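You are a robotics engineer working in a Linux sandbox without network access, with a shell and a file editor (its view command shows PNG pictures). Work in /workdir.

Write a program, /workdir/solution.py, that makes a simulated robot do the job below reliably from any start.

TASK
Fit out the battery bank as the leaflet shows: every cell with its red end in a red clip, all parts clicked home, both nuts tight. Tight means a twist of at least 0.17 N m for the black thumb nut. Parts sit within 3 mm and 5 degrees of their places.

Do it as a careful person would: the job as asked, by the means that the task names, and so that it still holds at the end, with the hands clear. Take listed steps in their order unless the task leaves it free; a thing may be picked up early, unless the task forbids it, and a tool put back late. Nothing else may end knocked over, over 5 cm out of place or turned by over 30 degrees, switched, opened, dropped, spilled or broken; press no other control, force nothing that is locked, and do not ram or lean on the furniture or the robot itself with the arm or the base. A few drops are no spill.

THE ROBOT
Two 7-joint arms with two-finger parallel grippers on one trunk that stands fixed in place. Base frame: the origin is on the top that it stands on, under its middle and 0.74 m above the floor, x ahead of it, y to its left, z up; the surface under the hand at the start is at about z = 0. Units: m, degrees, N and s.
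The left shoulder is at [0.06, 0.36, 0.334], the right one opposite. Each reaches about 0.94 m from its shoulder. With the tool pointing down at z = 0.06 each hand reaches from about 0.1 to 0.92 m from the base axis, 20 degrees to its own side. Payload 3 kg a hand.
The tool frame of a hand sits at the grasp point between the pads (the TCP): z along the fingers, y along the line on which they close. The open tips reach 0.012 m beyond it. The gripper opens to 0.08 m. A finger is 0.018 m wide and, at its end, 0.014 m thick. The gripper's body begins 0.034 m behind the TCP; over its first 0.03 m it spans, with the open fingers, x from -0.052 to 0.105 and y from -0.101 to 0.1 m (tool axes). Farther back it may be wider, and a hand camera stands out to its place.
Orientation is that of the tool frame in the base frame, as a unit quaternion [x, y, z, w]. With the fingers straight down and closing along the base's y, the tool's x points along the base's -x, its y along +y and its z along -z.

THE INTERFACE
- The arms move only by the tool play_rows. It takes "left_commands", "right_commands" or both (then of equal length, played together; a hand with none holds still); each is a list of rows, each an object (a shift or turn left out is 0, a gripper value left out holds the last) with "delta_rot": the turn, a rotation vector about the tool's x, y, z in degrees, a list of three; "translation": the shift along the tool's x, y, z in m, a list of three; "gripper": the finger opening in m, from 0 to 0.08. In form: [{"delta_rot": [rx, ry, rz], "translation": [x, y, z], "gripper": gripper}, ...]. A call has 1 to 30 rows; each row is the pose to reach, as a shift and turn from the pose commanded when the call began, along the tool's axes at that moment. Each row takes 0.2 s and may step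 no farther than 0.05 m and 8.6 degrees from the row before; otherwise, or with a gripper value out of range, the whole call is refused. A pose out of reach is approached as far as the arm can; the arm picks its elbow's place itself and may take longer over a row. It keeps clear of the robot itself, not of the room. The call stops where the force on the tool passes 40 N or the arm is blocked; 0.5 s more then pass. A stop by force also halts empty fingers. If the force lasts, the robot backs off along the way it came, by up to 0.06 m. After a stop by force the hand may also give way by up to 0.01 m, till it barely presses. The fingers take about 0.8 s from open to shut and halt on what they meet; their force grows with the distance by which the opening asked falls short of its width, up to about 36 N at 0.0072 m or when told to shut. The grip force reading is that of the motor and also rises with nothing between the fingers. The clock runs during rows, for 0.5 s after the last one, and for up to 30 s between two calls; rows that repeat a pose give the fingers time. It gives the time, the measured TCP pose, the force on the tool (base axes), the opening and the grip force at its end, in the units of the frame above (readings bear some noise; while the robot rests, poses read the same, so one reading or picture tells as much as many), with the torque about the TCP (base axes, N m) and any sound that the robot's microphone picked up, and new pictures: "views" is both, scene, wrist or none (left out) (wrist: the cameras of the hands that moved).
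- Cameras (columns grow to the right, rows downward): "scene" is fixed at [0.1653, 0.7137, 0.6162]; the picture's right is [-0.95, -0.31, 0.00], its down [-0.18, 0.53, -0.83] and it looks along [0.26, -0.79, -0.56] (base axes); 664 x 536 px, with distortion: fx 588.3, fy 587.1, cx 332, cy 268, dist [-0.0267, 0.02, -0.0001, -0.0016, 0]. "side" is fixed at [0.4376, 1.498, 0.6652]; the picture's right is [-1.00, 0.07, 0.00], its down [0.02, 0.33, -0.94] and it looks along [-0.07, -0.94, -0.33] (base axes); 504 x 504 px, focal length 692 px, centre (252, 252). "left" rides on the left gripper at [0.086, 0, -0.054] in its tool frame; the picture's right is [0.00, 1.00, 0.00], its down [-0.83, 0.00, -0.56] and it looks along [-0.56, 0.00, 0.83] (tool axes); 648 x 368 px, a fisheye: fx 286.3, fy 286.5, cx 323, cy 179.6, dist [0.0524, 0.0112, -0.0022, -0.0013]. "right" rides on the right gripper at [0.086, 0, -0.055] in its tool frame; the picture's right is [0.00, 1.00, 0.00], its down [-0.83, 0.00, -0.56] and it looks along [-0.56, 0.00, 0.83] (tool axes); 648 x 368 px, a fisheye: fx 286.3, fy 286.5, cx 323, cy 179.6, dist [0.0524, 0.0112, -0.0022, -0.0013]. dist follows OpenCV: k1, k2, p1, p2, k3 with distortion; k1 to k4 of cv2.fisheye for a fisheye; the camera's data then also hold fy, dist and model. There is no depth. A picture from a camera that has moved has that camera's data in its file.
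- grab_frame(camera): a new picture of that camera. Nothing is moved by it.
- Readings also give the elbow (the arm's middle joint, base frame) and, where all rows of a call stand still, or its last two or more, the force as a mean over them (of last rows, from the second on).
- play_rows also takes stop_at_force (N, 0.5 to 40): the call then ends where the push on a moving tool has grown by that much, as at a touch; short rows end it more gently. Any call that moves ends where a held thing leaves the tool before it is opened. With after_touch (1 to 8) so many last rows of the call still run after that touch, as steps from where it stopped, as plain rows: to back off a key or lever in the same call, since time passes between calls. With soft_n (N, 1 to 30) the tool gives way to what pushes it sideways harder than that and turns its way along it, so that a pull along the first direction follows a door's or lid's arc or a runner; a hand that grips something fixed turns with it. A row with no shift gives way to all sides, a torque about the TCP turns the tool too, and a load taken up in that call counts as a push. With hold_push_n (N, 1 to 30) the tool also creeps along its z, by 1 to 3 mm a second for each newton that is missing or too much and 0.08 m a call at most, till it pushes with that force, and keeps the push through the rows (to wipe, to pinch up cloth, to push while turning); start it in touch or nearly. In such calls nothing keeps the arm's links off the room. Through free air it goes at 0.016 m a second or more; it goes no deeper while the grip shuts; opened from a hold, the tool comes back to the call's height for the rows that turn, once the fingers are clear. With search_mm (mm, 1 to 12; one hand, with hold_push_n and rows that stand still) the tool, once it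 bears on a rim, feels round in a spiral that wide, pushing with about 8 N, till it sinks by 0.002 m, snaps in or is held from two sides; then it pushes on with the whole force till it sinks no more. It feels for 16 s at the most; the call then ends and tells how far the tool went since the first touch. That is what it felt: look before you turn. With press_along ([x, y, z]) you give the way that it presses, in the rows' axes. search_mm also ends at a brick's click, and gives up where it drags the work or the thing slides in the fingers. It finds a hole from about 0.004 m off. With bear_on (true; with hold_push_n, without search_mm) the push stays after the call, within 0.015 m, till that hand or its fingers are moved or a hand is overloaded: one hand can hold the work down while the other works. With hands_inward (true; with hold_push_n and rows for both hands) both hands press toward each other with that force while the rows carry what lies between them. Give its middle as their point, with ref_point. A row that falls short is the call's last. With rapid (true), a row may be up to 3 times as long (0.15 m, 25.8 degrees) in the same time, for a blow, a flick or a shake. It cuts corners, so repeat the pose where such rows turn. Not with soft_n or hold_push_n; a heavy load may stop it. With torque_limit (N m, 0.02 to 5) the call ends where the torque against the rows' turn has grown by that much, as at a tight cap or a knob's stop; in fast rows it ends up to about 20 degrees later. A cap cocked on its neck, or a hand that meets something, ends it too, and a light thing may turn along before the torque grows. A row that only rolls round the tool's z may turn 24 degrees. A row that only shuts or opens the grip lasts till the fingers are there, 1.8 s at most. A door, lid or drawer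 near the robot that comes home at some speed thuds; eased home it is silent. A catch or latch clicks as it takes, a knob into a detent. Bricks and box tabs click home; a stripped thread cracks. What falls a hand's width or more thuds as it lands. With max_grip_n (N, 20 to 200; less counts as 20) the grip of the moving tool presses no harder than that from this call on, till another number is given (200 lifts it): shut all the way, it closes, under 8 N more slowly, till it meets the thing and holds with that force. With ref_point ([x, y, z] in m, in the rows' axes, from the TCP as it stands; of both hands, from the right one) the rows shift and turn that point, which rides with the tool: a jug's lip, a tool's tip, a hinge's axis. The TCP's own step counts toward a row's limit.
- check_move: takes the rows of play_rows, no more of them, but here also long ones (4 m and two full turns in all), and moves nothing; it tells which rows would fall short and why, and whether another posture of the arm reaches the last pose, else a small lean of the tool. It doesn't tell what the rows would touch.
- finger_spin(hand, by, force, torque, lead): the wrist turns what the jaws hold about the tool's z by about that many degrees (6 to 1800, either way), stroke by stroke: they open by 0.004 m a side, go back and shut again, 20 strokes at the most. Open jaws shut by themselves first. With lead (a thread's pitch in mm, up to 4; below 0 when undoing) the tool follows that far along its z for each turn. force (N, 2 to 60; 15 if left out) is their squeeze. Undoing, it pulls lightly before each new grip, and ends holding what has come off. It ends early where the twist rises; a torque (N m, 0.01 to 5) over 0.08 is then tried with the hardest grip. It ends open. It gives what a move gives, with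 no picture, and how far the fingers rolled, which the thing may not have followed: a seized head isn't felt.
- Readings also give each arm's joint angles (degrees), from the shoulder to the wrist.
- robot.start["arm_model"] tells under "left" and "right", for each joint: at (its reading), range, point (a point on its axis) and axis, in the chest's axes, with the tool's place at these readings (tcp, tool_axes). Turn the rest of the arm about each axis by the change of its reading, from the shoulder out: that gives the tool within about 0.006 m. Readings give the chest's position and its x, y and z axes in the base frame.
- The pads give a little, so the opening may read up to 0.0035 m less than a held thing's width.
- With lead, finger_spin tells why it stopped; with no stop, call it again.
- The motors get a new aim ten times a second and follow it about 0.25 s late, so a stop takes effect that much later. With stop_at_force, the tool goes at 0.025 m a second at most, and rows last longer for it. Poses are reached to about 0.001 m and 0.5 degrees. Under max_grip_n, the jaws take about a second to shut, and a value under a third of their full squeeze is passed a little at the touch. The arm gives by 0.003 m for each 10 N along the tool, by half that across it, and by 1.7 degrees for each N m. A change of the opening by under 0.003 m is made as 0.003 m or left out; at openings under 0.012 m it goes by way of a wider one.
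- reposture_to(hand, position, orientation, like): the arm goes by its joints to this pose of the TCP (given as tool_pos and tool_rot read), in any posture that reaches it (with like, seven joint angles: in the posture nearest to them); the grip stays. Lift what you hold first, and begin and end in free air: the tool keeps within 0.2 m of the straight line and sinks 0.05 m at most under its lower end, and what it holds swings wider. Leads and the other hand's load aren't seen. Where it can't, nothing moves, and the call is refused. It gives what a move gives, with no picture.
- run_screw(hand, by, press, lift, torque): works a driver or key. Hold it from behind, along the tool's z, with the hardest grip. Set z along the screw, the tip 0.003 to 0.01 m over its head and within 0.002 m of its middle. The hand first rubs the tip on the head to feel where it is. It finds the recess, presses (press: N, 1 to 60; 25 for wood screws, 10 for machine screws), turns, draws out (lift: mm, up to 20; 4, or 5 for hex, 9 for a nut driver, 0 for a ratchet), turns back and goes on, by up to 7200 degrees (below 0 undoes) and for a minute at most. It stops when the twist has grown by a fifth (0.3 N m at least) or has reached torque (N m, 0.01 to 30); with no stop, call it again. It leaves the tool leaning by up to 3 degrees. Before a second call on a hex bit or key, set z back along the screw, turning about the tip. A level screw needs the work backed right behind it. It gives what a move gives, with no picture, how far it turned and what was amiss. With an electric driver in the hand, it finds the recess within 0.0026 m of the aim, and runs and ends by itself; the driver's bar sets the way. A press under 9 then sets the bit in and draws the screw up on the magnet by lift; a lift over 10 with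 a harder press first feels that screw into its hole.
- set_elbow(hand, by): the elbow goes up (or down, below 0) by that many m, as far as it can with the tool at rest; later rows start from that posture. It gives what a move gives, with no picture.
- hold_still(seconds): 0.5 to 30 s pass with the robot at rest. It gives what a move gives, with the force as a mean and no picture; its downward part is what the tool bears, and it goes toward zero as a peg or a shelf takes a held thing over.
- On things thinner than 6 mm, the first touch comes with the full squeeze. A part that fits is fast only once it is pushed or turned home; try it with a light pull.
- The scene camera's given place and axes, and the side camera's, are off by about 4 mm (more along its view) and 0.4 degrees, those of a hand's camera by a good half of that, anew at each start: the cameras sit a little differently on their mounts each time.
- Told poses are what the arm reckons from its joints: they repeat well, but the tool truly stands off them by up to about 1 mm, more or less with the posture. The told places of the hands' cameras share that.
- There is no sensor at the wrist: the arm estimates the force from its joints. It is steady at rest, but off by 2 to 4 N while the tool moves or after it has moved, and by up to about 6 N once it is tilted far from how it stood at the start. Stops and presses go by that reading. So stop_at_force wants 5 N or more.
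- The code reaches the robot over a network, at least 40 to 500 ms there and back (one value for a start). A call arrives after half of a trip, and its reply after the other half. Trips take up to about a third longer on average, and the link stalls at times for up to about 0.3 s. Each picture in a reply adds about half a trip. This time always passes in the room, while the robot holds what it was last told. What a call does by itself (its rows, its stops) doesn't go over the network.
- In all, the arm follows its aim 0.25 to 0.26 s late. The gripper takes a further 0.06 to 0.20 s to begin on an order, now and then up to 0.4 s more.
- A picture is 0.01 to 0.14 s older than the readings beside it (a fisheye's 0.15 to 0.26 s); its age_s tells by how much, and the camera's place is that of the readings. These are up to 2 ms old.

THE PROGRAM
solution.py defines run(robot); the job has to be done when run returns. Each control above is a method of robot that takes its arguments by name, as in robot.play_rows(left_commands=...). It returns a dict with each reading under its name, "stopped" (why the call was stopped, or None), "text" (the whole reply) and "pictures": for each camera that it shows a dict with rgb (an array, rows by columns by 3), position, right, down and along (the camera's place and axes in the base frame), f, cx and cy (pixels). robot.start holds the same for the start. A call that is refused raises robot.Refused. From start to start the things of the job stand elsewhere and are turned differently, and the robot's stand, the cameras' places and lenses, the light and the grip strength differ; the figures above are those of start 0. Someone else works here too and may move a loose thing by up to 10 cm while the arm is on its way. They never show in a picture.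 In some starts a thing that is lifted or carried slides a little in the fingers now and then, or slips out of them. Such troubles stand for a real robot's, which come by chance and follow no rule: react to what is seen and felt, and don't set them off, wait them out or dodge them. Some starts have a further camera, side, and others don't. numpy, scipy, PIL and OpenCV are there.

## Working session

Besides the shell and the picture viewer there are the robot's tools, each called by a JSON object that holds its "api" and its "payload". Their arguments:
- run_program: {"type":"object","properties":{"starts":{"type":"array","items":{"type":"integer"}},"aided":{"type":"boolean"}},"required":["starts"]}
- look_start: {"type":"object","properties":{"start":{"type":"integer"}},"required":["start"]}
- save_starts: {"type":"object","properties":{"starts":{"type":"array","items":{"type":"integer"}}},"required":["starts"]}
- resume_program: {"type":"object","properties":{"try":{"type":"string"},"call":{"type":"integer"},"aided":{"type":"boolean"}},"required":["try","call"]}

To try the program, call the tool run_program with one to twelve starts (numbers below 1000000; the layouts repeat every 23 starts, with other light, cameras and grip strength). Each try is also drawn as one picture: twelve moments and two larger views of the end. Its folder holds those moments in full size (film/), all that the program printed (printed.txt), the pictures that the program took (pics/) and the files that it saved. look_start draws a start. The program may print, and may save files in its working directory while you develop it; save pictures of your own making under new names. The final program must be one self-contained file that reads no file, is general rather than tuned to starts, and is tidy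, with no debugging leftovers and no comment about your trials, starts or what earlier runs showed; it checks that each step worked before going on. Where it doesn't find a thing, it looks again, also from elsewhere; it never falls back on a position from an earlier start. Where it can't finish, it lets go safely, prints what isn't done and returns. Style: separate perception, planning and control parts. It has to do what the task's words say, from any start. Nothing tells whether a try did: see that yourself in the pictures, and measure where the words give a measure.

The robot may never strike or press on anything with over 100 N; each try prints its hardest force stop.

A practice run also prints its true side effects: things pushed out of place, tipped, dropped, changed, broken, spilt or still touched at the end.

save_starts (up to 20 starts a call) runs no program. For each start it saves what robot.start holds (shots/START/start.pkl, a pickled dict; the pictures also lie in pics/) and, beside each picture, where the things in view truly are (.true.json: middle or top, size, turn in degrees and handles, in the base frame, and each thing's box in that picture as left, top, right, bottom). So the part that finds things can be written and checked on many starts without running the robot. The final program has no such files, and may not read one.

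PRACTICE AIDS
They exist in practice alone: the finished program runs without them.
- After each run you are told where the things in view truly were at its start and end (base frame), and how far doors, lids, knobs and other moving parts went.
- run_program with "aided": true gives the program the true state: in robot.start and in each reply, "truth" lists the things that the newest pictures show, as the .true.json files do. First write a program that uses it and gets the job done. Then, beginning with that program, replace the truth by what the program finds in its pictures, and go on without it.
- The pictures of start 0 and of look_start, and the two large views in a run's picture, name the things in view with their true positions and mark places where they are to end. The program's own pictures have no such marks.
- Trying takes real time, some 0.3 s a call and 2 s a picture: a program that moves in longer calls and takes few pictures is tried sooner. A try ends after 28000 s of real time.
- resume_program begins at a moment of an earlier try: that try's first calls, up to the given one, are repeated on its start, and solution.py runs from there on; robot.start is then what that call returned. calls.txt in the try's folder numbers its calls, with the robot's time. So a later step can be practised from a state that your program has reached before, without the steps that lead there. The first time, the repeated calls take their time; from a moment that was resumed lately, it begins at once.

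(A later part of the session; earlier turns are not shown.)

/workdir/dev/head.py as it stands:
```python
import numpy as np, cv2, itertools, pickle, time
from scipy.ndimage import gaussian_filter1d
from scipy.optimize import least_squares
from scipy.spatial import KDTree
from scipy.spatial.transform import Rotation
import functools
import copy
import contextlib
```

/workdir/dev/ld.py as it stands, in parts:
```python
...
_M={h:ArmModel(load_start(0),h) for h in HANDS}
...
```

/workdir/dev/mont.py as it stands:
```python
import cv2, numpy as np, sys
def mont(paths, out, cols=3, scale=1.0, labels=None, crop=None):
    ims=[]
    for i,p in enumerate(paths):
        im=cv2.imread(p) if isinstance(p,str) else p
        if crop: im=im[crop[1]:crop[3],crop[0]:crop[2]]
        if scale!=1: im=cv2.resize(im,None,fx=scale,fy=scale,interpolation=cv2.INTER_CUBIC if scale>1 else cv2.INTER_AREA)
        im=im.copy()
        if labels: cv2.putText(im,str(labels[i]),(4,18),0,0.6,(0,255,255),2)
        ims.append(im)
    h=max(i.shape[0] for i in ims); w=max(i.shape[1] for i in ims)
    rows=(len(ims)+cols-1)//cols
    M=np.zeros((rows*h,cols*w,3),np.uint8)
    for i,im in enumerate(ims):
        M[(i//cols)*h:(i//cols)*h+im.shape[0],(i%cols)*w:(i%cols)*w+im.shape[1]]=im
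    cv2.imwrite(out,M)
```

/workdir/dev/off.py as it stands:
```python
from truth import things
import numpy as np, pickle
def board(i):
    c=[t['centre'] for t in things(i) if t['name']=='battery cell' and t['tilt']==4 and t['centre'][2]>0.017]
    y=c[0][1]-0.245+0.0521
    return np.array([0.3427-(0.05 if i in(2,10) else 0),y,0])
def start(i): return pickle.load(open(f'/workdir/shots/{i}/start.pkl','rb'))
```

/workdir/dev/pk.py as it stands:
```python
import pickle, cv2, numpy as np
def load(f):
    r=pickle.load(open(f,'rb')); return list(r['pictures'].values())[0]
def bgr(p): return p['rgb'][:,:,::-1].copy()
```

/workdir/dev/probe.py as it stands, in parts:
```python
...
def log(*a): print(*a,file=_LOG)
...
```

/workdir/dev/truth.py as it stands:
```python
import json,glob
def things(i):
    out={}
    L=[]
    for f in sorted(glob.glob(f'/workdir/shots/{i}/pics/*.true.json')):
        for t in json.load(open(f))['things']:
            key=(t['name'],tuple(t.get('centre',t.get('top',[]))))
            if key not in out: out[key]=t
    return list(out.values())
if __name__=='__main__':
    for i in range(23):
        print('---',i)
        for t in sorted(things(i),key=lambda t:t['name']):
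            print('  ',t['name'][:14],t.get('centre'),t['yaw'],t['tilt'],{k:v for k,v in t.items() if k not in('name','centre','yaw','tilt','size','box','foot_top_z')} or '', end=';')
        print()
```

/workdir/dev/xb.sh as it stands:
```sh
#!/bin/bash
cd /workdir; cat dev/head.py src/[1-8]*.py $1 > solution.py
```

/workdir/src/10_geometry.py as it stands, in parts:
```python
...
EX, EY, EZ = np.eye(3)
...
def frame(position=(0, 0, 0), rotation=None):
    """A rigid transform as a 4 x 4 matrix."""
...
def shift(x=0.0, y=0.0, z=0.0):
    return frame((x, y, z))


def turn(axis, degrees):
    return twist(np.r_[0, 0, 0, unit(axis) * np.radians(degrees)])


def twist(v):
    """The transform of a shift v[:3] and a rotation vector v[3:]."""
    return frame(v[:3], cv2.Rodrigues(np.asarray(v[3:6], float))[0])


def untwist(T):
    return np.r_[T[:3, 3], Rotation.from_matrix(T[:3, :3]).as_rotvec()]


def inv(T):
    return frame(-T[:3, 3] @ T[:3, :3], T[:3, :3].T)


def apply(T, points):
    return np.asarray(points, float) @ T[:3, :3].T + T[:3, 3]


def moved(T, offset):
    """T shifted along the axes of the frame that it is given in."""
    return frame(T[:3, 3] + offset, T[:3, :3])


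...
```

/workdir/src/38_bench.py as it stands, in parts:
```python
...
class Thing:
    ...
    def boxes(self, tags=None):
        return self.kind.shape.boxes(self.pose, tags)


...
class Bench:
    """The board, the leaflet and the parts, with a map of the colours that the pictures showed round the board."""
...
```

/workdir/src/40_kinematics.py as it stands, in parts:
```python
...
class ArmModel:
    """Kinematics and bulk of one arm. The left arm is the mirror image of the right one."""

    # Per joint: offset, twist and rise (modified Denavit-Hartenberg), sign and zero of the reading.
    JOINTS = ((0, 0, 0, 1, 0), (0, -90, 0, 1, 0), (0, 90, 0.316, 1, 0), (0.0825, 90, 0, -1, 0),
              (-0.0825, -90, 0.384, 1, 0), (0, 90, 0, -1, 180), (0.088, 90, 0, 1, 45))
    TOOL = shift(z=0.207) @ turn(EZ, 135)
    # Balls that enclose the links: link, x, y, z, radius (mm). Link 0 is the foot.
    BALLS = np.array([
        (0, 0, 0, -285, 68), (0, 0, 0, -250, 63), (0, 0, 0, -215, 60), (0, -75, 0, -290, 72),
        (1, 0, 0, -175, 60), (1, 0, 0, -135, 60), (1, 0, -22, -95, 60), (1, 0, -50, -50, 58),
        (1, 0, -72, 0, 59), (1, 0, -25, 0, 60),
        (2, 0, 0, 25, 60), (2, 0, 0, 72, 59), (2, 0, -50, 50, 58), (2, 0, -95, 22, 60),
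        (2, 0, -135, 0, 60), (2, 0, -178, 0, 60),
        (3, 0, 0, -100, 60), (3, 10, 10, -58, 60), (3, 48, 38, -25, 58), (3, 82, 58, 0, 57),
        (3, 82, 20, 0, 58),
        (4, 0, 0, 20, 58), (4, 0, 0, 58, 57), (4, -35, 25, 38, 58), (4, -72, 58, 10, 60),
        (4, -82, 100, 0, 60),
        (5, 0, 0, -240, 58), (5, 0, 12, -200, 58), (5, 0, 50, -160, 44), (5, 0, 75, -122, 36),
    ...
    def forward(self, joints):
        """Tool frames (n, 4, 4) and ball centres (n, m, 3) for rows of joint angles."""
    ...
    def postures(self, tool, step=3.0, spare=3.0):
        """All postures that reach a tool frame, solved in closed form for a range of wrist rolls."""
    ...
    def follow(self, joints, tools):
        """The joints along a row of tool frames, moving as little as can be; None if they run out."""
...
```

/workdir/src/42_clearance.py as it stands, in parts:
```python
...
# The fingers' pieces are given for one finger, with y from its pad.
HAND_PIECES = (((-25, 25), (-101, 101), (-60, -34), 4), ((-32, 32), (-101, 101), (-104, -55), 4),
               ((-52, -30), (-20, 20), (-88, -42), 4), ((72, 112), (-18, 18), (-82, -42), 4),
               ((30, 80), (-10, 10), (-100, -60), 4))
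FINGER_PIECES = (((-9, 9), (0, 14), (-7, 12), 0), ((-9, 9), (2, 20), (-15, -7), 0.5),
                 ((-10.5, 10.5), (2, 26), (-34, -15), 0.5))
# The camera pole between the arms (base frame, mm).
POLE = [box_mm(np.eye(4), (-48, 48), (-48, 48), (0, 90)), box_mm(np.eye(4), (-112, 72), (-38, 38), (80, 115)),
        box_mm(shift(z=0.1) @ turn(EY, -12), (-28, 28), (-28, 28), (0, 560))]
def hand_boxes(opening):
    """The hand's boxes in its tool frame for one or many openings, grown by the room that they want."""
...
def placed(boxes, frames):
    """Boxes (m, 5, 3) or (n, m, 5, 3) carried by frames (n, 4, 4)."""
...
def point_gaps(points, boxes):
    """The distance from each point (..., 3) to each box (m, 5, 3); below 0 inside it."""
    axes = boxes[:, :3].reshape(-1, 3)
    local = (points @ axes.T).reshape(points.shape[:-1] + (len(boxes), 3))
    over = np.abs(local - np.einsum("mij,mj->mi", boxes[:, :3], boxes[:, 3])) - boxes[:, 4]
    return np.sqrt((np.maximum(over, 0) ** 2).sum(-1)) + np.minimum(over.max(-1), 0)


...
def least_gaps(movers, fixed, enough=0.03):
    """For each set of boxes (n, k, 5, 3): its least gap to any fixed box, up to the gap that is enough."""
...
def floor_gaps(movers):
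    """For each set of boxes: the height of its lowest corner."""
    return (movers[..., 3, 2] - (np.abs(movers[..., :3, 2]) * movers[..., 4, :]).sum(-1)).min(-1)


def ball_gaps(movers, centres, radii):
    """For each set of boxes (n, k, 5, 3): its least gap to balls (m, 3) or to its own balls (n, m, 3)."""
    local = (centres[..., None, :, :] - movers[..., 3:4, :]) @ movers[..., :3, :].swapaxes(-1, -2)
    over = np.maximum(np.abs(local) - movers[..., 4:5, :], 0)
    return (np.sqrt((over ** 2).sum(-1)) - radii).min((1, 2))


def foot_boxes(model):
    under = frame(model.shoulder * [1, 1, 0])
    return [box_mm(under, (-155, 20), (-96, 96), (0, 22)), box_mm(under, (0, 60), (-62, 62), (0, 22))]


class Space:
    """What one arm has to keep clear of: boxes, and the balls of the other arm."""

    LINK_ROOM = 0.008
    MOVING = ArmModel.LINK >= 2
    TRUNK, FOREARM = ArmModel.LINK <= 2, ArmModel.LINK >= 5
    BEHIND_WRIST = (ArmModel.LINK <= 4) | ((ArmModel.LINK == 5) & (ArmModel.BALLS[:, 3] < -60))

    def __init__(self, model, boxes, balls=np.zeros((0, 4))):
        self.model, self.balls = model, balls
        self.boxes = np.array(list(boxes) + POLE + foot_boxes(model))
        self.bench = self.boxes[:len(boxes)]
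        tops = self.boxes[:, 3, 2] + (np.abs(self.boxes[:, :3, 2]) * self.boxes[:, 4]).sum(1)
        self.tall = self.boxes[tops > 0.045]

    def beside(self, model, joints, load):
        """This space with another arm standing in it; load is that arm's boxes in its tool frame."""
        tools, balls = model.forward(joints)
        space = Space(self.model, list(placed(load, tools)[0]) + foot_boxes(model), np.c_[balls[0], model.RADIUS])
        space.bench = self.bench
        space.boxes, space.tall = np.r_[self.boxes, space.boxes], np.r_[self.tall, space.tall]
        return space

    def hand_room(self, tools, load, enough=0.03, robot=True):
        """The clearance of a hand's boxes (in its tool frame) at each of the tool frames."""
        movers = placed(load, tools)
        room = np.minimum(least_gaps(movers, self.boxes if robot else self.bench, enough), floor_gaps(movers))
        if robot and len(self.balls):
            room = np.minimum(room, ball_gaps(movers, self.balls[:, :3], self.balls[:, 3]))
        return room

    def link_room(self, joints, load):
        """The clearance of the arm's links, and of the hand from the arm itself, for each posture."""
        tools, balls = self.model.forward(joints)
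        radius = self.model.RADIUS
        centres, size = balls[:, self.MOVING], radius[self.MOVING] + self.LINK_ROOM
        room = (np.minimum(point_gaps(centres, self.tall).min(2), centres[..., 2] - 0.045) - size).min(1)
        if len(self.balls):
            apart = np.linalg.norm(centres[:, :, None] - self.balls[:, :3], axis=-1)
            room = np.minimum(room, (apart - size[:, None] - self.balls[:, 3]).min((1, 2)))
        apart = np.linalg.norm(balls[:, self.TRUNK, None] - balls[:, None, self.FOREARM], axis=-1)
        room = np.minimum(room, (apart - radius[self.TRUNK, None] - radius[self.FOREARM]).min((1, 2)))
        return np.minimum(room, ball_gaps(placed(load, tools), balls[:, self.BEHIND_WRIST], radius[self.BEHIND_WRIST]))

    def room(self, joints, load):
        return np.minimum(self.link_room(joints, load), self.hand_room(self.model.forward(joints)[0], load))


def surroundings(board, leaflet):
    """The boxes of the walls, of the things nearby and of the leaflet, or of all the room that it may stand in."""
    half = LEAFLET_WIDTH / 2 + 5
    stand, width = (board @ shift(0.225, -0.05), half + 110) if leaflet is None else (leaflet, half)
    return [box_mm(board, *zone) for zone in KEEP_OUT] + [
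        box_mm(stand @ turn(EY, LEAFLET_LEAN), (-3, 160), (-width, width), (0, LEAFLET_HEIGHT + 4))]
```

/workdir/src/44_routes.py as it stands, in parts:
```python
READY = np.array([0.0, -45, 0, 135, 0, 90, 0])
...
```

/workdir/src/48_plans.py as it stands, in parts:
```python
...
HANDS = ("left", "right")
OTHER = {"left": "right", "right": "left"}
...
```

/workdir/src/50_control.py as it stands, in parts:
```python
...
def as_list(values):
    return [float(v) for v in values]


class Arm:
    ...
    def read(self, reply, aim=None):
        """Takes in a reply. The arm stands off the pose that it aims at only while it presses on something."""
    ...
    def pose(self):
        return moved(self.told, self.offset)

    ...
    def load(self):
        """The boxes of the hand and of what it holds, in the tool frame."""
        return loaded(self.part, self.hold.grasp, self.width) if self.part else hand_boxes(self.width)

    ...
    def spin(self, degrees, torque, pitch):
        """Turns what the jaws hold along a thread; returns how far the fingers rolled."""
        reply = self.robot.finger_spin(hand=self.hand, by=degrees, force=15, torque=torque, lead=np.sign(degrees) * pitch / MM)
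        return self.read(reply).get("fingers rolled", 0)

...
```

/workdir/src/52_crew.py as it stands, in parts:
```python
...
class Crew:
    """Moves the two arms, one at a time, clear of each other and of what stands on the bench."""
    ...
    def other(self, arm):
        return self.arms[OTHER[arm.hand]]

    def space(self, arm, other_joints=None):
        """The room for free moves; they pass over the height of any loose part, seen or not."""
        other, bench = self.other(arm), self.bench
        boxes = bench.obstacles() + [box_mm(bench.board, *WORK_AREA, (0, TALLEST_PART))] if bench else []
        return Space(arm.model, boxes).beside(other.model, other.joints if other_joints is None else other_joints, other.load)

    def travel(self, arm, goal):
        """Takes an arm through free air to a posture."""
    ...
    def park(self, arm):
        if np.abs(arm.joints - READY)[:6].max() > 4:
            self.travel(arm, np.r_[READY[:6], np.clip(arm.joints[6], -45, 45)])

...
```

```bash
cd /workdir/dev; export OMP_NUM_THREADS=1 OPENBLAS_NUM_THREADS=1; cat > e4.py <<'EOF'

def run(robot):
    crew=Crew(robot); crew.bench=Bench(shift(0.3427,-0.448),crew.feet); rnd=np.random.default_rng(int(robot.start['left_tool_pos'][1]*1e4)%1000+1); out=[]
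    for a in crew.arms.values(): crew.park(a)
    base=crew.models['right'].shoulder*[1,1,0]
    for hand,count in (('right',26),('left',14)):
        arm=crew.arms[hand]; crew.park(crew.other(arm)); n=0
        while n<count:
            b=np.radians(rnd.uniform(-80,100)); d=np.array([np.cos(b),np.sin(b),0])
            T=frame(base+d*rnd.uniform(0.13,0.22)+EZ*rnd.uniform(0.06,0.1))@turn(np.cross(EZ,d)+rnd.normal(size=3)*[0.5,0.5,0],rnd.uniform(0,45))@turn(EZ,rnd.uniform(0,360))@turn(EY,180)
            P=arm.model.postures(T,3,10)
            if not len(P): continue
            P=P[crew.space(arm).room(P,arm.load)>0.02]
            if not len(P): continue
            q=P[rnd.integers(len(P))]
            try: crew.travel(arm,q)
            except Trouble as e: out.append(('refused',hand,q,crew.other(arm).joints)); n+=0.5; continue
            n+=1; out.append(('took',hand,q,crew.other(arm).joints))
            for _ in range(14):
                b2=b+rnd.normal()*0.35; G=frame(base+np.array([np.cos(b2),np.sin(b2),0])*rnd.uniform(0.04,0.09)+EZ*rnd.uniform(0.0,0.03),arm.pose[:3,:3])@twist(np.r_[0,0,0,rnd.normal(size=3)*0.15])
                st=untwist(inv(arm.pose)@G); steps=[st*(k+1)/30 for k in range(30)]
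                r=robot.check_move(**{hand+'_commands':[{"translation": as_list(s[:3]), "delta_rot": as_list(np.degrees(s[3:]))} for s in steps]})
                out.append(('check',hand,arm.joints,crew.other(arm).joints,arm.pose,st,arm.width,r['text']))
            pickle.dump(out,open('out.pkl','wb'))
    for o in out[:12:3]: print(o[-1])
EOF
./xb.sh dev/e4.py; cd ..; python -c "import solution"
```

```text
(no output)
```

{"api": "run_program", "payload": {"starts": [14,9], "aided": true}}

```text
start 14: the program ran to its end; ended at 585 s after 704 calls; force stops 0; side effects: none; picture: runs/018_start14/film.png
truly, at the start (base frame, m): cell cover middle [0.496, -0.448, 0.011], turned -94.0 degrees; yellow fuse middle [0.176, -0.722, 0.005], turned -34.0 degrees; green fuse middle [0.184, -0.796, 0.005], turned 55.0 degrees; orange fuse middle [0.452, -0.677, 0.005], turned 171.0 degrees; blue fuse middle [0.517, -0.683, 0.005], turned -55.0 degrees; black relay middle [0.507, -0.751, 0.014], turned -12.0 degrees; purple relay middle [0.314, -0.905, 0.014], turned -103.0 degrees; volt meter middle [0.056, -0.79, 0.014], turned 82.0 degrees; charging module middle [0.138, -0.644, 0.015], turned -139.0 degrees; isolator link middle [0.533, -0.821, 0.008], turned 40.0 degrees; battery cell middle [0.262, -0.255, 0.018], turned -90.0 degrees; battery cell middle [0.3, -0.255, 0.018], turned 90.0 degrees; battery cell middle [0.34, -0.255, 0.018], turned -90.0 degrees; battery cell middle [0.378, -0.255, 0.018], turned -90.0 degrees; battery cell middle [0.416, -0.255, 0.018], turned 90.0 degrees; battery cell middle [0.535, -0.247, 0.011], turned -115.0 degrees
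truly, at the end (base frame, m): cell cover middle [0.496, -0.448, 0.011], turned -94.0 degrees; yellow fuse middle [0.176, -0.722, 0.005], turned -34.0 degrees; green fuse middle [0.184, -0.796, 0.005], turned 55.0 degrees; orange fuse middle [0.452, -0.677, 0.005], turned 171.0 degrees; blue fuse middle [0.517, -0.683, 0.005], turned -55.0 degrees; black relay middle [0.507, -0.751, 0.014], turned -12.0 degrees; purple relay middle [0.314, -0.905, 0.014], turned -103.0 degrees; volt meter middle [0.056, -0.79, 0.014], turned 82.0 degrees; charging module middle [0.138, -0.644, 0.015], turned -139.0 degrees; isolator link middle [0.533, -0.821, 0.008], turned 40.0 degrees; battery cell middle [0.262, -0.255, 0.018], turned -90.0 degrees; battery cell middle [0.3, -0.255, 0.018], turned 90.0 degrees; battery cell middle [0.34, -0.255, 0.018], turned -90.0 degrees; battery cell middle [0.378, -0.255, 0.018], turned -90.0 degrees; battery cell middle [0.416, -0.255, 0.018], turned 90.0 degrees; battery cell middle [0.535, -0.247, 0.011], turned -115.0 degrees
[ -0.9 -45.4   0.6 135.3   0.5  89.7  41.9]
right hand would fall short: row 8, 9, 10, 11, 12, 13, 14, 15, 16, 17, 18, 19, 20, 21, 22, 23, 24, 25, 26, 27, 28, 29, 30 (row 8: the arm would meet the robot's body; short by 0.006 m and 1.0 degrees; no clear posture reaches the last pose from here)
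right hand would fall short: row 9, 10, 11, 12, 13, 14, 15, 16, 17, 18, 19, 20, 21, 22, 23, 24, 25, 26, 27, 28, 29, 30 (row 9: the arm would meet the robot's body; short by 0.005 m and 0.0 degrees; no clear posture reaches the last pose from here)
right hand would fall short: row 6, 7, 8, 9, 10, 11, 12, 13, 14, 15, 16, 17, 18, 19, 20, 21, 22, 23, 24, 25, 26, 27, 28, 29, 30 (row 6: the arm would meet the robot's body; short by 0.005 m and 1.0 degrees; no clear posture reaches the last pose from here)

start 9: the program ran to its end; ended at 547 s after 705 calls; force stops 0; side effects: none; picture: runs/018_start9/film.png
truly, at the start (base frame, m): cell cover middle [0.485, -0.489, 0.011], turned -89.0 degrees; yellow fuse middle [0.426, -0.673, 0.005], turned 99.0 degrees; green fuse middle [0.378, -0.883, 0.005], turned -43.0 degrees; orange fuse middle [0.162, -0.449, 0.005], turned -102.0 degrees; blue fuse middle [0.178, -0.657, 0.005], turned 86.0 degrees; black relay middle [0.137, -0.771, 0.014], turned -48.0 degrees; purple relay middle [0.438, -0.874, 0.014], turned -62.0 degrees; volt meter middle [0.435, -0.633, 0.014], turned -4.0 degrees; charging module middle [0.534, -0.737, 0.015], turned 71.0 degrees; isolator link middle [0.243, -0.685, 0.008], turned -176.0 degrees; battery cell middle [0.209, -0.24, 0.015], turned 7.0 degrees; battery cell middle [0.3, -0.255, 0.018], turned 90.0 degrees; battery cell middle [0.34, -0.255, 0.018], turned -90.0 degrees; battery cell middle [0.378, -0.255, 0.018], turned -90.0 degrees; battery cell middle [0.416, -0.255, 0.018], turned 90.0 degrees; battery cell middle [0.439, -0.352, 0.01], turned -47.0 degrees
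truly, at the end (base frame, m): cell cover middle [0.485, -0.489, 0.011], turned -89.0 degrees; yellow fuse middle [0.426, -0.673, 0.005], turned 99.0 degrees; green fuse middle [0.378, -0.883, 0.005], turned -43.0 degrees; orange fuse middle [0.162, -0.449, 0.005], turned -102.0 degrees; blue fuse middle [0.178, -0.657, 0.005], turned 86.0 degrees; black relay middle [0.137, -0.771, 0.014], turned -48.0 degrees; purple relay middle [0.438, -0.874, 0.014], turned -62.0 degrees; volt meter middle [0.435, -0.633, 0.014], turned -4.0 degrees; charging module middle [0.534, -0.737, 0.015], turned 71.0 degrees; isolator link middle [0.243, -0.685, 0.008], turned -176.0 degrees; battery cell middle [0.209, -0.24, 0.015], turned 7.0 degrees; battery cell middle [0.3, -0.255, 0.018], turned 90.0 degrees; battery cell middle [0.34, -0.255, 0.018], turned -90.0 degrees; battery cell middle [0.378, -0.255, 0.018], turned -90.0 degrees; battery cell middle [0.416, -0.255, 0.018], turned 90.0 degrees; battery cell middle [0.439, -0.352, 0.01], turned -47.0 degrees
[ -0.6 -44.9   0.2 135.    0.4  90.1  40.7]
right hand would fall short: row 2, 3, 4, 5, 6, 7, 8, 9, 10, 11, 12, 13, 14, 15, 16, 17, 18, 19, 20, 21, 22, 23, 24, 25, 26, 27, 28, 29, 30 (row 2: the arm would meet the robot's body; short by 0.004 m and 0.0 degrees; no clear posture reaches the last pose from here)
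right hand would fall short: row 3, 4, 5, 6, 7, 8, 9, 10, 11, 12, 13, 14, 15, 16, 17, 18, 19, 20, 21, 22, 23, 24, 25, 26, 27, 28, 29, 30 (row 3: the arm would meet the robot's body; short by 0.007 m and 1.0 degrees; no clear posture reaches the last pose from here)
right hand would fall short: row 2, 3, 4, 5, 6, 7, 8, 9, 10, 11, 12, 13, 14, 15, 16, 17, 18, 19, 20, 21, 22, 23, 24, 25, 26, 27, 28, 29, 30 (row 2: the arm would meet the robot's body; short by 0.005 m and 0.0 degrees; no clear posture reaches the last pose from here)
```

```bash
cd /workdir/dev; export OMP_NUM_THREADS=1 OPENBLAS_NUM_THREADS=1; cat > r3.py <<'EOF'
from ld import *
from ld import _M
import re,collections
D=[]; why=collections.Counter(); H=[]
for f in glob.glob('../runs/018*/out.pkl'):
    for o in pickle.load(open(f,'rb')):
        if o[0]!='check': H.append(o); continue
        _,hand,q,qo,T,st,w,text=o
        m=re.search(r'\(row (\d+): ([^;]*); short by ([\d.]+) m and ([\d.]+)',text)
        why[hand,m and m.group(2)[:40]]+=1
        if m and 'body' in m.group(2):
            k=int(m.group(1)); s=k/30-float(m.group(3))/np.linalg.norm(st[:3])
            if s<0.02: continue
            P=_M[hand].follow(q,[T@twist(st*x) for x in np.linspace(0,s,8)])
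            if P is not None: D.append((hand,P[-1],qo,w,s*np.linalg.norm(st[:3])))
print(why); print(collections.Counter((h[0],h[1]) for h in H)); pickle.dump((D,H),open('cal/self.pkl','wb'))
def gaps(hand,q,qo,w):
    T,b=_M[hand].forward(q); bo=_M[OTHER[hand]].forward(qo)[1][0]; R=ArmModel.RADIUS; L=ArmModel.LINK
    right=b[0] if hand=='right' else bo; sel=L<=2
    hb=placed(hand_boxes(w),T)[0]; G=point_gaps(right[sel],hb)-R[sel,None]
    i,j=np.unravel_index(G.argmin(),G.shape)
    fa=L>=5; A=np.linalg.norm(right[sel][:,None]-b[0][fa],axis=-1)-R[sel,None]-R[fa]; a,c=np.unravel_index(A.argmin(),A.shape)
    ft=least_gaps(hb[None],np.array(foot_boxes(_M['right'])),0.1)[0]
    return G[i,j]*1000,i,j,A[a,c]*1000,a,np.flatnonzero(fa)[c],ft*1000
rows=np.array([(d[0]=='left',)+gaps(*d[:4]) for d in D])
for l in (0,1):
    r=rows[rows[:,0]==l]; print('left' if l else 'right',len(r))
    h=r[r[:,1]<r[:,4]+10]
    for key,n in collections.Counter(map(tuple,h[:,2:4].astype(int).tolist())).most_common(14):
        x=h[(h[:,2]==key[0])&(h[:,3]==key[1])]; print(' ball,piece',key,n,np.percentile(x[:,1],[0,25,50,75,100]).round(),'fore',np.median(x[:,4]).round(),'foot',np.median(x[:,7]).round())
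    h=r[r[:,1]>=r[:,4]+10]
    for key,n in collections.Counter(map(tuple,h[:,5:7].astype(int).tolist())).most_common(6):
        x=h[(h[:,5]==key[0])&(h[:,6]==key[1])]; print(' ball,ball',key,n,np.percentile(x[:,4],[0,25,50,75,100]).round())
EOF
python r3.py
```

```text
Counter({('right', "the arm would meet the robot's body"): 717, ('left', "the arm would meet the robot's body"): 302, ('right', 'joint 4 at its end (1 is at the shoulder'): 11, ('left', 'the arm would meet the other arm'): 6})
Counter({('took', 'right'): 52, ('took', 'left'): 22, ('refused', 'left'): 12, ('refused', 'right'): 1})
right 679
 ball,piece (4, 1) 84 [15. 18. 21. 25. 33.] fore 36.0 foot 58.0
 ball,piece (2, 1) 72 [18. 20. 24. 26. 33.] fore 39.0 foot 51.0
 ball,piece (2, 3) 69 [15. 20. 25. 26. 32.] fore 54.0 foot 65.0
 ball,piece (4, 3) 65 [ 8. 13. 17. 21. 34.] fore 48.0 foot 52.0
 ball,piece (2, 0) 58 [18. 22. 26. 28. 34.] fore 60.0 foot 53.0
 ball,piece (1, 2) 51 [21. 28. 32. 34. 38.] fore 44.0 foot 51.0
 ball,piece (6, 1) 42 [15. 20. 22. 23. 26.] fore 31.0 foot 58.0
 ball,piece (2, 2) 26 [23. 24. 33. 35. 38.] fore 41.0 foot 40.0
 ball,piece (4, 0) 16 [17. 20. 21. 23. 27.] fore 59.0 foot 63.0
 ball,piece (1, 0) 10 [25. 25. 25. 26. 26.] fore 48.0 foot 46.0
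 ball,piece (0, 5) 8 [27. 29. 31. 34. 36.] fore 74.0 foot 44.0
 ball,piece (0, 8) 7 [23. 25. 25. 31. 35.] fore 61.0 foot 37.0
 ball,piece (1, 8) 4 [36. 36. 37. 37. 37.] fore 57.0 foot 68.0
 ball,piece (3, 0) 3 [34. 35. 35. 35. 35.] fore 53.0 foot 37.0
 ball,ball (8, 31) 84 [-21. -14. -11.  -2.  29.]
 ball,ball (8, 36) 51 [-7.  8. 13. 15. 28.]
 ball,ball (11, 36) 26 [-4.  4. 11. 13. 20.]
 ball,ball (11, 31) 2 [-7. -3.  1.  5.  8.]
left 302
 ball,piece (4, 3) 54 [-7.  8. 13. 22. 33.] fore 66.0 foot 61.0
 ball,piece (2, 2) 32 [35. 36. 38. 39. 40.] fore 43.0 foot 52.0
 ball,piece (4, 1) 31 [16. 22. 22. 25. 31.] fore 36.0 foot 73.0
 ball,piece (4, 0) 28 [20. 25. 31. 35. 36.] fore 78.0 foot 83.0
 ball,piece (2, 0) 23 [22. 27. 27. 28. 33.] fore 73.0 foot 54.0
 ball,piece (1, 2) 22 [35. 36. 36. 37. 38.] fore 41.0 foot 50.0
 ball,piece (2, 1) 19 [17. 21. 24. 25. 33.] fore 34.0 foot 69.0
 ball,piece (2, 3) 7 [21. 22. 24. 25. 26.] fore 16.0 foot 90.0
 ball,piece (1, 0) 1 [32. 32. 32. 32. 32.] fore 85.0 foot 30.0
 ball,piece (1, 1) 1 [19. 19. 19. 19. 19.] fore 21.0 foot 49.0
 ball,piece (1, 3) 1 [31. 31. 31. 31. 31.] fore 29.0 foot 61.0
 ball,ball (11, 32) 59 [-0.  7. 11. 16. 24.]
 ball,ball (11, 36) 12 [13. 20. 21. 22. 27.]
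 ball,ball (11, 31) 11 [-28. -15.  -1.   3.  15.]
 ball,ball (10, 32) 1 [21. 21. 21. 21. 21.]
```

```bash
cd /workdir/dev; export OMP_NUM_THREADS=1 OPENBLAS_NUM_THREADS=1; cat > r4.py <<'EOF'
from ld import *
from ld import _M
import re,collections
D=[]
for f in glob.glob('../runs/018*/out.pkl'):
    for o in pickle.load(open(f,'rb')):
        if o[0]!='check': continue
        _,hand,q,qo,T,st,w,text=o
        m=re.search(r'\(row (\d+): ([^;]*); short by ([\d.]+) m and ([\d.]+)',text)
        if m and 'body' in m.group(2):
            s=int(m.group(1))/30
            P=_M[hand].follow(q,[T@twist(st*x) for x in np.linspace(0,s,8)])
            if P is not None: D.append((hand,P[-1],qo,w,float(m.group(3)),float(m.group(4)),int(m.group(1))))
pickle.dump(D,open('cal/self2.pkl','wb'))
print(collections.Counter(d[4] for d in D),collections.Counter(d[5] for d in D))
exec(open('r3.py').read().split("H),open('cal/self.pkl','wb'))")[1].replace("gaps(*d[:4]) for d in D])","gaps(*d[:4]) for d in D]); rows[:,[1,4,7]]+=np.array([d[4] for d in D])[:,None]*1000"))
EOF
python r4.py
```

```text
Counter({0.005: 218, 0.004: 218, 0.006: 185, 0.007: 136, 0.003: 98, 0.008: 80, 0.009: 15}) Counter({0.0: 521, 1.0: 426, 2.0: 3})
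right 648
 ball,piece (2, 1) 80 [17. 20. 25. 27. 33.] fore 39.0 foot 53.0
 ball,piece (4, 1) 80 [17. 20. 25. 26. 32.] fore 38.0 foot 61.0
 ball,piece (2, 3) 75 [15. 22. 26. 28. 35.] fore 55.0 foot 65.0
 ball,piece (2, 0) 57 [19. 21. 27. 29. 35.] fore 61.0 foot 56.0
 ball,piece (1, 2) 57 [22. 25. 32. 34. 40.] fore 47.0 foot 46.0
 ball,piece (4, 3) 50 [ 8. 14. 17. 24. 35.] fore 57.0 foot 53.0
 ball,piece (6, 1) 29 [17. 23. 25. 26. 28.] fore 33.0 foot 57.0
 ball,piece (2, 2) 18 [24. 25. 35. 36. 40.] fore 43.0 foot 44.0
 ball,piece (4, 0) 16 [18. 21. 23. 25. 29.] fore 62.0 foot 64.0
 ball,piece (1, 0) 11 [24. 25. 25. 26. 26.] fore 50.0 foot 48.0
 ball,piece (0, 8) 9 [24. 26. 29. 36. 38.] fore 66.0 foot 51.0
 ball,piece (0, 5) 8 [29. 31. 31. 35. 36.] fore 80.0 foot 46.0
 ball,piece (3, 0) 3 [33. 33. 34. 34. 35.] fore 55.0 foot 38.0
 ball,piece (1, 8) 2 [37. 37. 37. 37. 37.] fore 59.0 foot 70.0
 ball,ball (8, 31) 85 [-22. -14.  -8.  -0.  28.]
 ball,ball (8, 36) 42 [-7. 10. 13. 15. 29.]
 ball,ball (11, 36) 21 [ 1.  5. 10. 12. 25.]
 ball,ball (11, 31) 4 [ 6. 17. 20. 21. 21.]
 ball,ball (7, 36) 1 [22. 22. 22. 22. 22.]
left 302
 ball,piece (4, 3) 54 [-6. 10. 15. 23. 34.] fore 68.0 foot 62.0
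 ball,piece (2, 2) 33 [35. 37. 39. 40. 40.] fore 48.0 foot 53.0
 ball,piece (4, 1) 31 [16. 22. 23. 24. 31.] fore 38.0 foot 74.0
 ball,piece (2, 0) 28 [24. 28. 29. 31. 37.] fore 74.0 foot 57.0
 ball,piece (1, 2) 25 [33. 36. 37. 37. 39.] fore 40.0 foot 52.0
 ball,piece (4, 0) 24 [20. 24. 31. 35. 37.] fore 81.0 foot 83.0
 ball,piece (2, 1) 18 [18. 21. 25. 25. 26.] fore 37.0 foot 70.0
 ball,piece (2, 3) 8 [22. 25. 26. 27. 28.] fore 19.0 foot 92.0
 ball,piece (1, 3) 2 [31. 31. 31. 32. 32.] fore 30.0 foot 63.0
 ball,piece (1, 0) 1 [35. 35. 35. 35. 35.] fore 88.0 foot 31.0
 ball,piece (1, 1) 1 [20. 20. 20. 20. 20.] fore 23.0 foot 50.0
 ball,ball (11, 32) 53 [ 2.  9. 15. 19. 26.]
 ball,ball (11, 31) 13 [-28. -12.   2.  12.  25.]
 ball,ball (11, 36) 11 [10. 20. 22. 22. 27.]
```

```bash
cd /workdir/dev; export OMP_NUM_THREADS=1 OPENBLAS_NUM_THREADS=1; cat > r5.py <<'EOF'
from ld import *
from ld import _M
D=pickle.load(open('cal/self2.pkl','rb')); R=ArmModel.RADIUS; L=ArmModel.LINK
rows=[]
for hand,q,qo,w,short,deg,k in D:
    T,b=_M[hand].forward(q); qr=q if hand=='right' else qo; br=_M['right'].forward(qr)[1][0]
    A=np.linalg.norm(br[(L>=1)&(L<=2)][3:,None]-b[0][(L>=5)&(L<=6)],axis=-1)-R[(L>=1)&(L<=2)][3:,None]-R[(L>=5)&(L<=6)]
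    if A.min()+short<0.032: continue
    rows.append((hand=='left',moved(T[0],-_M['right'].shoulder*[1,1,0]),qr[0],w,short))
T=np.array([r[1] for r in rows]); q1=np.array([r[2] for r in rows]); short=np.array([r[4] for r in rows])*1000; left=np.array([r[0] for r in rows]); print(len(T),left.sum())
T[:,:3,3]*=1000
# base balls: link0 (x,y,z,r), link1 (in its frame, z above the bench)
B0=np.array([(0,0,49,68),(0,0,84,63),(0,0,119,60),(-60,0,44,72),(-30,45,30,50),(-30,-45,30,50)],float)
B1=np.array([(0,0,159,60),(0,0,199,60),(0,-22,239,60),(0,-50,284,58)],float)
BX=np.array([(0,0,-47,25,101,13),(0,0,-80,32,101,25),(-41,0,-65,11,20,23),(92,0,-62,20,18,20),(0,53,-11,10,13,23),(0,-53,-11,10,13,23)],float)
HB=np.array([(0,0,-132,48),(0,-64,-122,34),(0,0,-207,50)],float)
p0=np.r_[B0.ravel(),B1.ravel(),BX.ravel(),HB.ravel()]
def unp(p):
    a=np.split(p,np.cumsum([B0.size,B1.size,BX.size])); return a[0].reshape(-1,4),a[1].reshape(-1,4),a[2].reshape(-1,6),a[3].reshape(-1,4)
S=spin(2,q1)
def G(p):
    b0,b1,bx,hb=unp(p)
    C=np.concatenate([np.broadcast_to(b0[:,:3],(len(T),)+b0[:,:3].shape),np.einsum('nij,mj->nmi',S,b1[:,:3])],1); r=np.r_[b0[:,3],b1[:,3]]
    C=np.einsum('nji,nmj->nmi',T[:,:3,:3],C-T[:,None,:3,3])
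    g=np.linalg.norm(np.maximum(np.abs(C[:,:,None]-bx[:,:3])-bx[:,3:],0),axis=-1)
    h=np.linalg.norm(C[:,:,None]-hb[:,:3],axis=-1)-hb[:,3]
    return np.concatenate([g,h],2)-r[:,None]
def res(p): return G(p).min((1,2))+short-30
print('before',np.percentile(res(p0),[1,10,50,90,99]))
f=least_squares(lambda p:np.r_[res(p),(p-p0)/8],p0,loss='soft_l1',f_scale=1.5,max_nfev=60)
print('after',np.percentile(res(f.x),[1,10,50,90,99]),res(f.x)[left].std(),res(f.x)[~left].std())
g=G(f.x).reshape(len(T),-1).argmin(1); n=G(f.x).shape[2]
for a in unp(f.x): print(a.round())
print(np.bincount(g//n,minlength=10),np.bincount(g%n))
print(apply(inv(_M['right'].forward(READY)[0][0]),_M['right'].forward(READY)[1][0][-2:]),apply(inv(_M['left'].forward(READY)[0][0]),_M['left'].forward(READY)[1][0][-2:]))
EOF
python r5.py
```

```text
593 197
before [-17.5701  -7.7146   1.1476  10.9787  14.9643]
after [-4.2018 -1.2034 -0.0036  1.1541  3.4685] 1.6220189159919536 1.158104612901086
[[  7.   6.  47.  62.]
 [  5.   7.  92.  65.]
 [  8.   6. 117.  62.]
 [-60.  -0.  44.  72.]
 [-30.  43.  30.  48.]
 [-33. -38.  25.  40.]]
[[ -5.  -3. 150.  62.]
 [ 19.  -3. 219.  57.]
 [  0. -22. 239.  60.]
 [ -0. -50. 284.  58.]]
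[[ -1.  -0. -51.  17. 101.  18.]
 [ -1.   0. -68.  23.  97.  19.]
 [-42.  -0. -62.  12.  17.  26.]
 [ 89.  -0. -59.  17.  17.   4.]
 [  0.  46. -10.  15.  10.  24.]
 [  1. -47.  -8.  10.   9.  26.]]
[[   1.    0. -132.   47.]
 [  -3.  -62. -120.   29.]
 [   2.   -0. -208.   48.]]
[ 50  92 342   0   0   2  79  28   0   0] [180  88 130 114  38  35   0   7   1]
[[ 0.      0.     -0.132 ]
 [ 0.     -0.0636 -0.122 ]] [[ 0.      0.     -0.132 ]
 [ 0.      0.0636 -0.122 ]]
```

```bash
cd /workdir; export OMP_NUM_THREADS=1 OPENBLAS_NUM_THREADS=1
python - <<'EOF'
import re
p='src/42_clearance.py'; s=open(p).read()
s=s.replace('''HAND_PIECES = (((-25, 25), (-101, 101), (-60, -34), 4), ((-32, 32), (-101, 101), (-104, -55), 4),
               ((-52, -30), (-20, 20), (-88, -42), 4), ((72, 112), (-18, 18), (-82, -42), 4),
               ((30, 80), (-10, 10), (-100, -60), 4))''','''HAND_PIECES = (((-19, 19), (-101, 101), (-60, -34), 4), ((-24, 24), (-101, 101), (-96, -55), 4),
               ((-54, -20), (-20, 20), (-88, -37), 4), ((72, 110), (-18, 18), (-82, -42), 4),
               ((20, 80), (-10, 10), (-100, -60), 4))''')
a=s.index('class Space:'); b=s.index('def surroundings')
s=s[:a]+'''class Space:
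    """What one arm has to keep clear of: boxes, and the balls of the other arm."""

    LINK_ROOM = 0.008
    MOVING = ArmModel.LINK >= 2
    TRUNK, FOREARM = ArmModel.LINK <= 2, ArmModel.LINK >= 5
    BEHIND_WRIST = (ArmModel.LINK <= 4) | ((ArmModel.LINK == 5) & (ArmModel.BALLS[:, 3] < -60))

    def __init__(self, model, boxes, balls=np.zeros((0, 4))):
        self.model, self.balls = model, balls
        self.boxes = np.array(list(boxes) + POLE + foot_boxes(model))
        self.bench = self.boxes[:len(boxes)]
        tops = self.boxes[:, 3, 2] + (np.abs(self.boxes[:, :3, 2]) * self.boxes[:, 4]).sum(1)
        self.tall = self.boxes[tops > 0.045]

    def beside(self, model, joints, load):
        """This space with another arm standing in it; load is that arm's boxes in its tool frame."""
        tools, balls = model.forward(joints)
        space = Space(self.model, list(placed(load, tools)[0]) + foot_boxes(model), np.c_[balls[0], model.RADIUS])
        space.bench = self.bench
        space.boxes, space.tall = np.r_[self.boxes, space.boxes], np.r_[self.tall, space.tall]
        return space

    @staticmethod
    def guarded(gaps, guard):
        """The robot refuses to bring its bodies closer than a guard; beyond that, a little room is worth much."""
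        return 4 * (gaps - guard)

    def hand_room(self, tools, load, enough=0.03, robot=True):
        """The clearance of a hand's boxes (in its tool frame) at each of the tool frames."""
        movers = placed(load, tools)
        room = np.minimum(least_gaps(movers, self.boxes if robot else self.bench, enough), floor_gaps(movers))
        if robot and len(self.balls):
            room = np.minimum(room, self.guarded(ball_gaps(movers, self.balls[:, :3], self.balls[:, 3]), HAND_GUARD))
        return room

    def link_room(self, joints, load):
        """The clearance of the arm's links, and of the hand from the arm itself, for each posture."""
        tools, balls = self.model.forward(joints)
        radius = self.model.RADIUS
        centres, size = balls[:, self.MOVING], radius[self.MOVING]
        room = (np.minimum(point_gaps(centres, self.tall).min(2), centres[..., 2] - 0.045) - size).min(1) - self.LINK_ROOM
        apart = np.linalg.norm(balls[:, self.TRUNK, None] - balls[:, None, self.FOREARM], axis=-1)
        gaps = (apart - radius[self.TRUNK, None] - radius[self.FOREARM]).min((1, 2))
        if len(self.balls):
            apart = np.linalg.norm(centres[:, :, None] - self.balls[:, :3], axis=-1)
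            gaps = np.minimum(gaps, (apart - size[:, None] - self.balls[:, 3]).min((1, 2)))
        own = ball_gaps(placed(load, tools), balls[:, self.BEHIND_WRIST], radius[self.BEHIND_WRIST])
        return np.min([room, self.guarded(gaps, LINK_GUARD), self.guarded(own, HAND_GUARD)], 0)

    def room(self, joints, load):
        return np.minimum(self.link_room(joints, load), self.hand_room(self.model.forward(joints)[0], load))


'''+s[b:]
s=s.replace('''# The camera pole between''','''# The gaps that the robot keeps between its links, and between a link and a hand's boxes.
LINK_GUARD, HAND_GUARD = 0.022, 0.028
# The camera pole between''')
open(p,'w').write(s)
p='src/40_kinematics.py'; s=open(p).read()
s=s.replace('''(0, 0, 0, -285, 68), (0, 0, 0, -250, 63), (0, 0, 0, -215, 60), (0, -75, 0, -290, 72),
        (1, 0, 0, -175, 60), (1, 0, 0, -135, 60),''','''(0, 3, 0, -287, 69), (0, 3, 0, -245, 69), (0, 4, 0, -217, 67), (0, -70, 0, -290, 72),
        (1, 0, 0, -180, 62), (1, 0, 0, -135, 62),''')
open(p,'w').write(s)
EOF
cd dev; cat > r6.py <<'EOF'
from ld import *
from ld import _M
import re,collections
R=ArmModel.RADIUS; L=ArmModel.LINK
def gaps(hand,q,qo,w):
    T,b=_M[hand].forward(q); b=b[0]; bo=_M[OTHER[hand]].forward(qo)[1][0]; hb=placed(hand_boxes(w),T)[0]
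    S=Space
    G=np.r_[point_gaps(b,hb)-R[:,None]+9*~S.BEHIND_WRIST[:,None],point_gaps(bo,hb)-R[:,None]]; i,j=np.unravel_index(G.argmin(),G.shape)
    A=np.r_[np.linalg.norm(b[:,None]-b,axis=-1)-R[:,None]-R+9*~(S.TRUNK[:,None]&S.FOREARM),np.linalg.norm(bo[:,None]-b,axis=-1)-R[:,None]-R+9*~S.MOVING]; a,c=np.unravel_index(A.argmin(),A.shape)
    return G[i,j]*1000,i,j,A[a,c]*1000,a,c
D=pickle.load(open('cal/self2.pkl','rb'))
rows=np.array([gaps(*d[:4]) for d in D]); rows[:,[0,3]]+=np.array([d[4] for d in D])[:,None]*1000
h=rows[rows[:,3]>30]; print('boundary hand',len(h),np.percentile(h[:,0],[1,10,50,90,97,100]))
for key,n in collections.Counter(map(tuple,h[:,1:3].astype(int).tolist())).most_common(12):
    x=h[(h[:,1]==key[0])&(h[:,2]==key[1])]; print(' ball,piece',key,n,np.percentile(x[:,0],[0,25,50,75,100]).round())
h=rows[rows[:,0]>33]; print('boundary link',len(h))
for key,n in collections.Counter(map(tuple,h[:,4:6].astype(int).tolist())).most_common(8):
    x=h[(h[:,4]==key[0])&(h[:,5]==key[1])]; print(' ball,ball',key,n,np.percentile(x[:,3],[0,25,50,75,100]).round())
took=[];ref=[]
for o in pickle.load(open('cal/self.pkl','rb'))[1]: (took if o[0]=='took' else ref).append(gaps(o[1],o[2],o[3],0.08))
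for f in glob.glob('../runs/01[5-7]*/log.txt'):
    q={h:READY for h in HANDS}; w={h:0.08 for h in HANDS}; seen=set()
    for l in open(f):
        m=re.search(r'#\d+ \d+ (repo|play) ([lr]) .* w ([\d.]+) (\[[^\]]*\])?',l)
        if m:
            h='left' if m.group(2)=='l' else 'right'; w[h]=float(m.group(3))/1000
            if m.group(1)=='repo': q[h]=np.array(m.group(4)[1:-1].split(),float); took.append(gaps(h,q[h],q[OTHER[h]],w[h]))
        m=re.search(r'REFUSED reposture_to (\w+) .*(\[.*\])',l)
        if m and m.group(2) not in seen: seen.add(m.group(2)); h=m.group(1); ref.append(gaps(h,np.array(m.group(2)[1:-1].split(),float),q[OTHER[h]],w[h]))
took=np.array(took); ref=np.array(ref); print(len(took),len(ref))
print('took smallest hand',took[np.argsort(took[:,0])[:14],:3].round().astype(int).tolist())
print('took smallest link',took[np.argsort(took[:,3])[:24],3:].round().astype(int).tolist())
x=ref[(ref[:,0]>26)&(ref[:,3]>10)]; print('refused',x.round().astype(int).tolist())
EOF
python r6.py
```

```text
boundary hand 615 [ 5.7382 13.2272 20.8131 26.3203 28.3496 32.8925]
 ball,piece (2, 0) 132 [13. 18. 19. 23. 27.]
 ball,piece (2, 3) 88 [ 8. 13. 16. 22. 26.]
 ball,piece (1, 2) 77 [12. 14. 21. 23. 27.]
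 ball,piece (43, 0) 65 [20. 24. 25. 26. 31.]
 ball,piece (2, 1) 59 [14. 16. 20. 23. 28.]
 ball,piece (45, 3) 44 [-7.  9. 13. 20. 33.]
 ball,piece (43, 2) 32 [22. 24. 26. 27. 28.]
 ball,piece (42, 2) 23 [22. 25. 25. 25. 26.]
 ball,piece (43, 1) 23 [14. 16. 19. 19. 21.]
 ball,piece (4, 3) 18 [ 7. 12. 21. 25. 31.]
 ball,piece (1, 0) 13 [17. 18. 18. 18. 21.]
 ball,piece (43, 3) 10 [12. 14. 19. 19. 32.]
boundary link 46
 ball,ball (8, 31) 24 [-22. -17. -13.  -7.   3.]
 ball,ball (8, 36) 22 [ 8. 11. 13. 14. 18.]
467 37
took smallest hand [[6, 5, 3], [20, 45, 3], [22, 2, 3], [22, 2, 0], [23, 45, 3], [24, 2, 0], [24, 2, 0], [24, 43, 0], [25, 2, 0], [26, 43, 0], [26, 7, 0], [27, 45, 0], [27, 2, 3], [27, 2, 0]]
took smallest link [[10, 52, 36], [21, 11, 36], [21, 8, 31], [22, 8, 36], [22, 8, 36], [24, 8, 31], [24, 11, 36], [25, 8, 36], [25, 8, 36], [26, 8, 31], [29, 52, 32], [29, 8, 37], [30, 52, 32], [30, 52, 32], [30, 51, 32], [31, 52, 32], [32, 52, 32], [32, 8, 30], [34, 11, 31], [34, 8, 36], [35, 8, 36], [36, 8, 31], [36, 52, 32], [36, 8, 37]]
refused [[100, 43, 2, 94, 52, 32], [78, 43, 3, 75, 52, 40], [39, 45, 3, 60, 52, 32], [50, 43, 2, 58, 52, 37], [27, 43, 0, 103, 52, 32], [81, 43, 2, 43, 52, 31], [49, 43, 2, 45, 52, 32], [82, 43, 2, 46, 52, 32], [27, 43, 0, 75, 46, 40], [32, 43, 0, 42, 52, 36], [158, 30, 1, 165, 15, 26], [106, 2, 1, 38, 11, 36], [155, 30, 2, 110, 15, 26], [154, 30, 4, 132, 15, 26]]
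```

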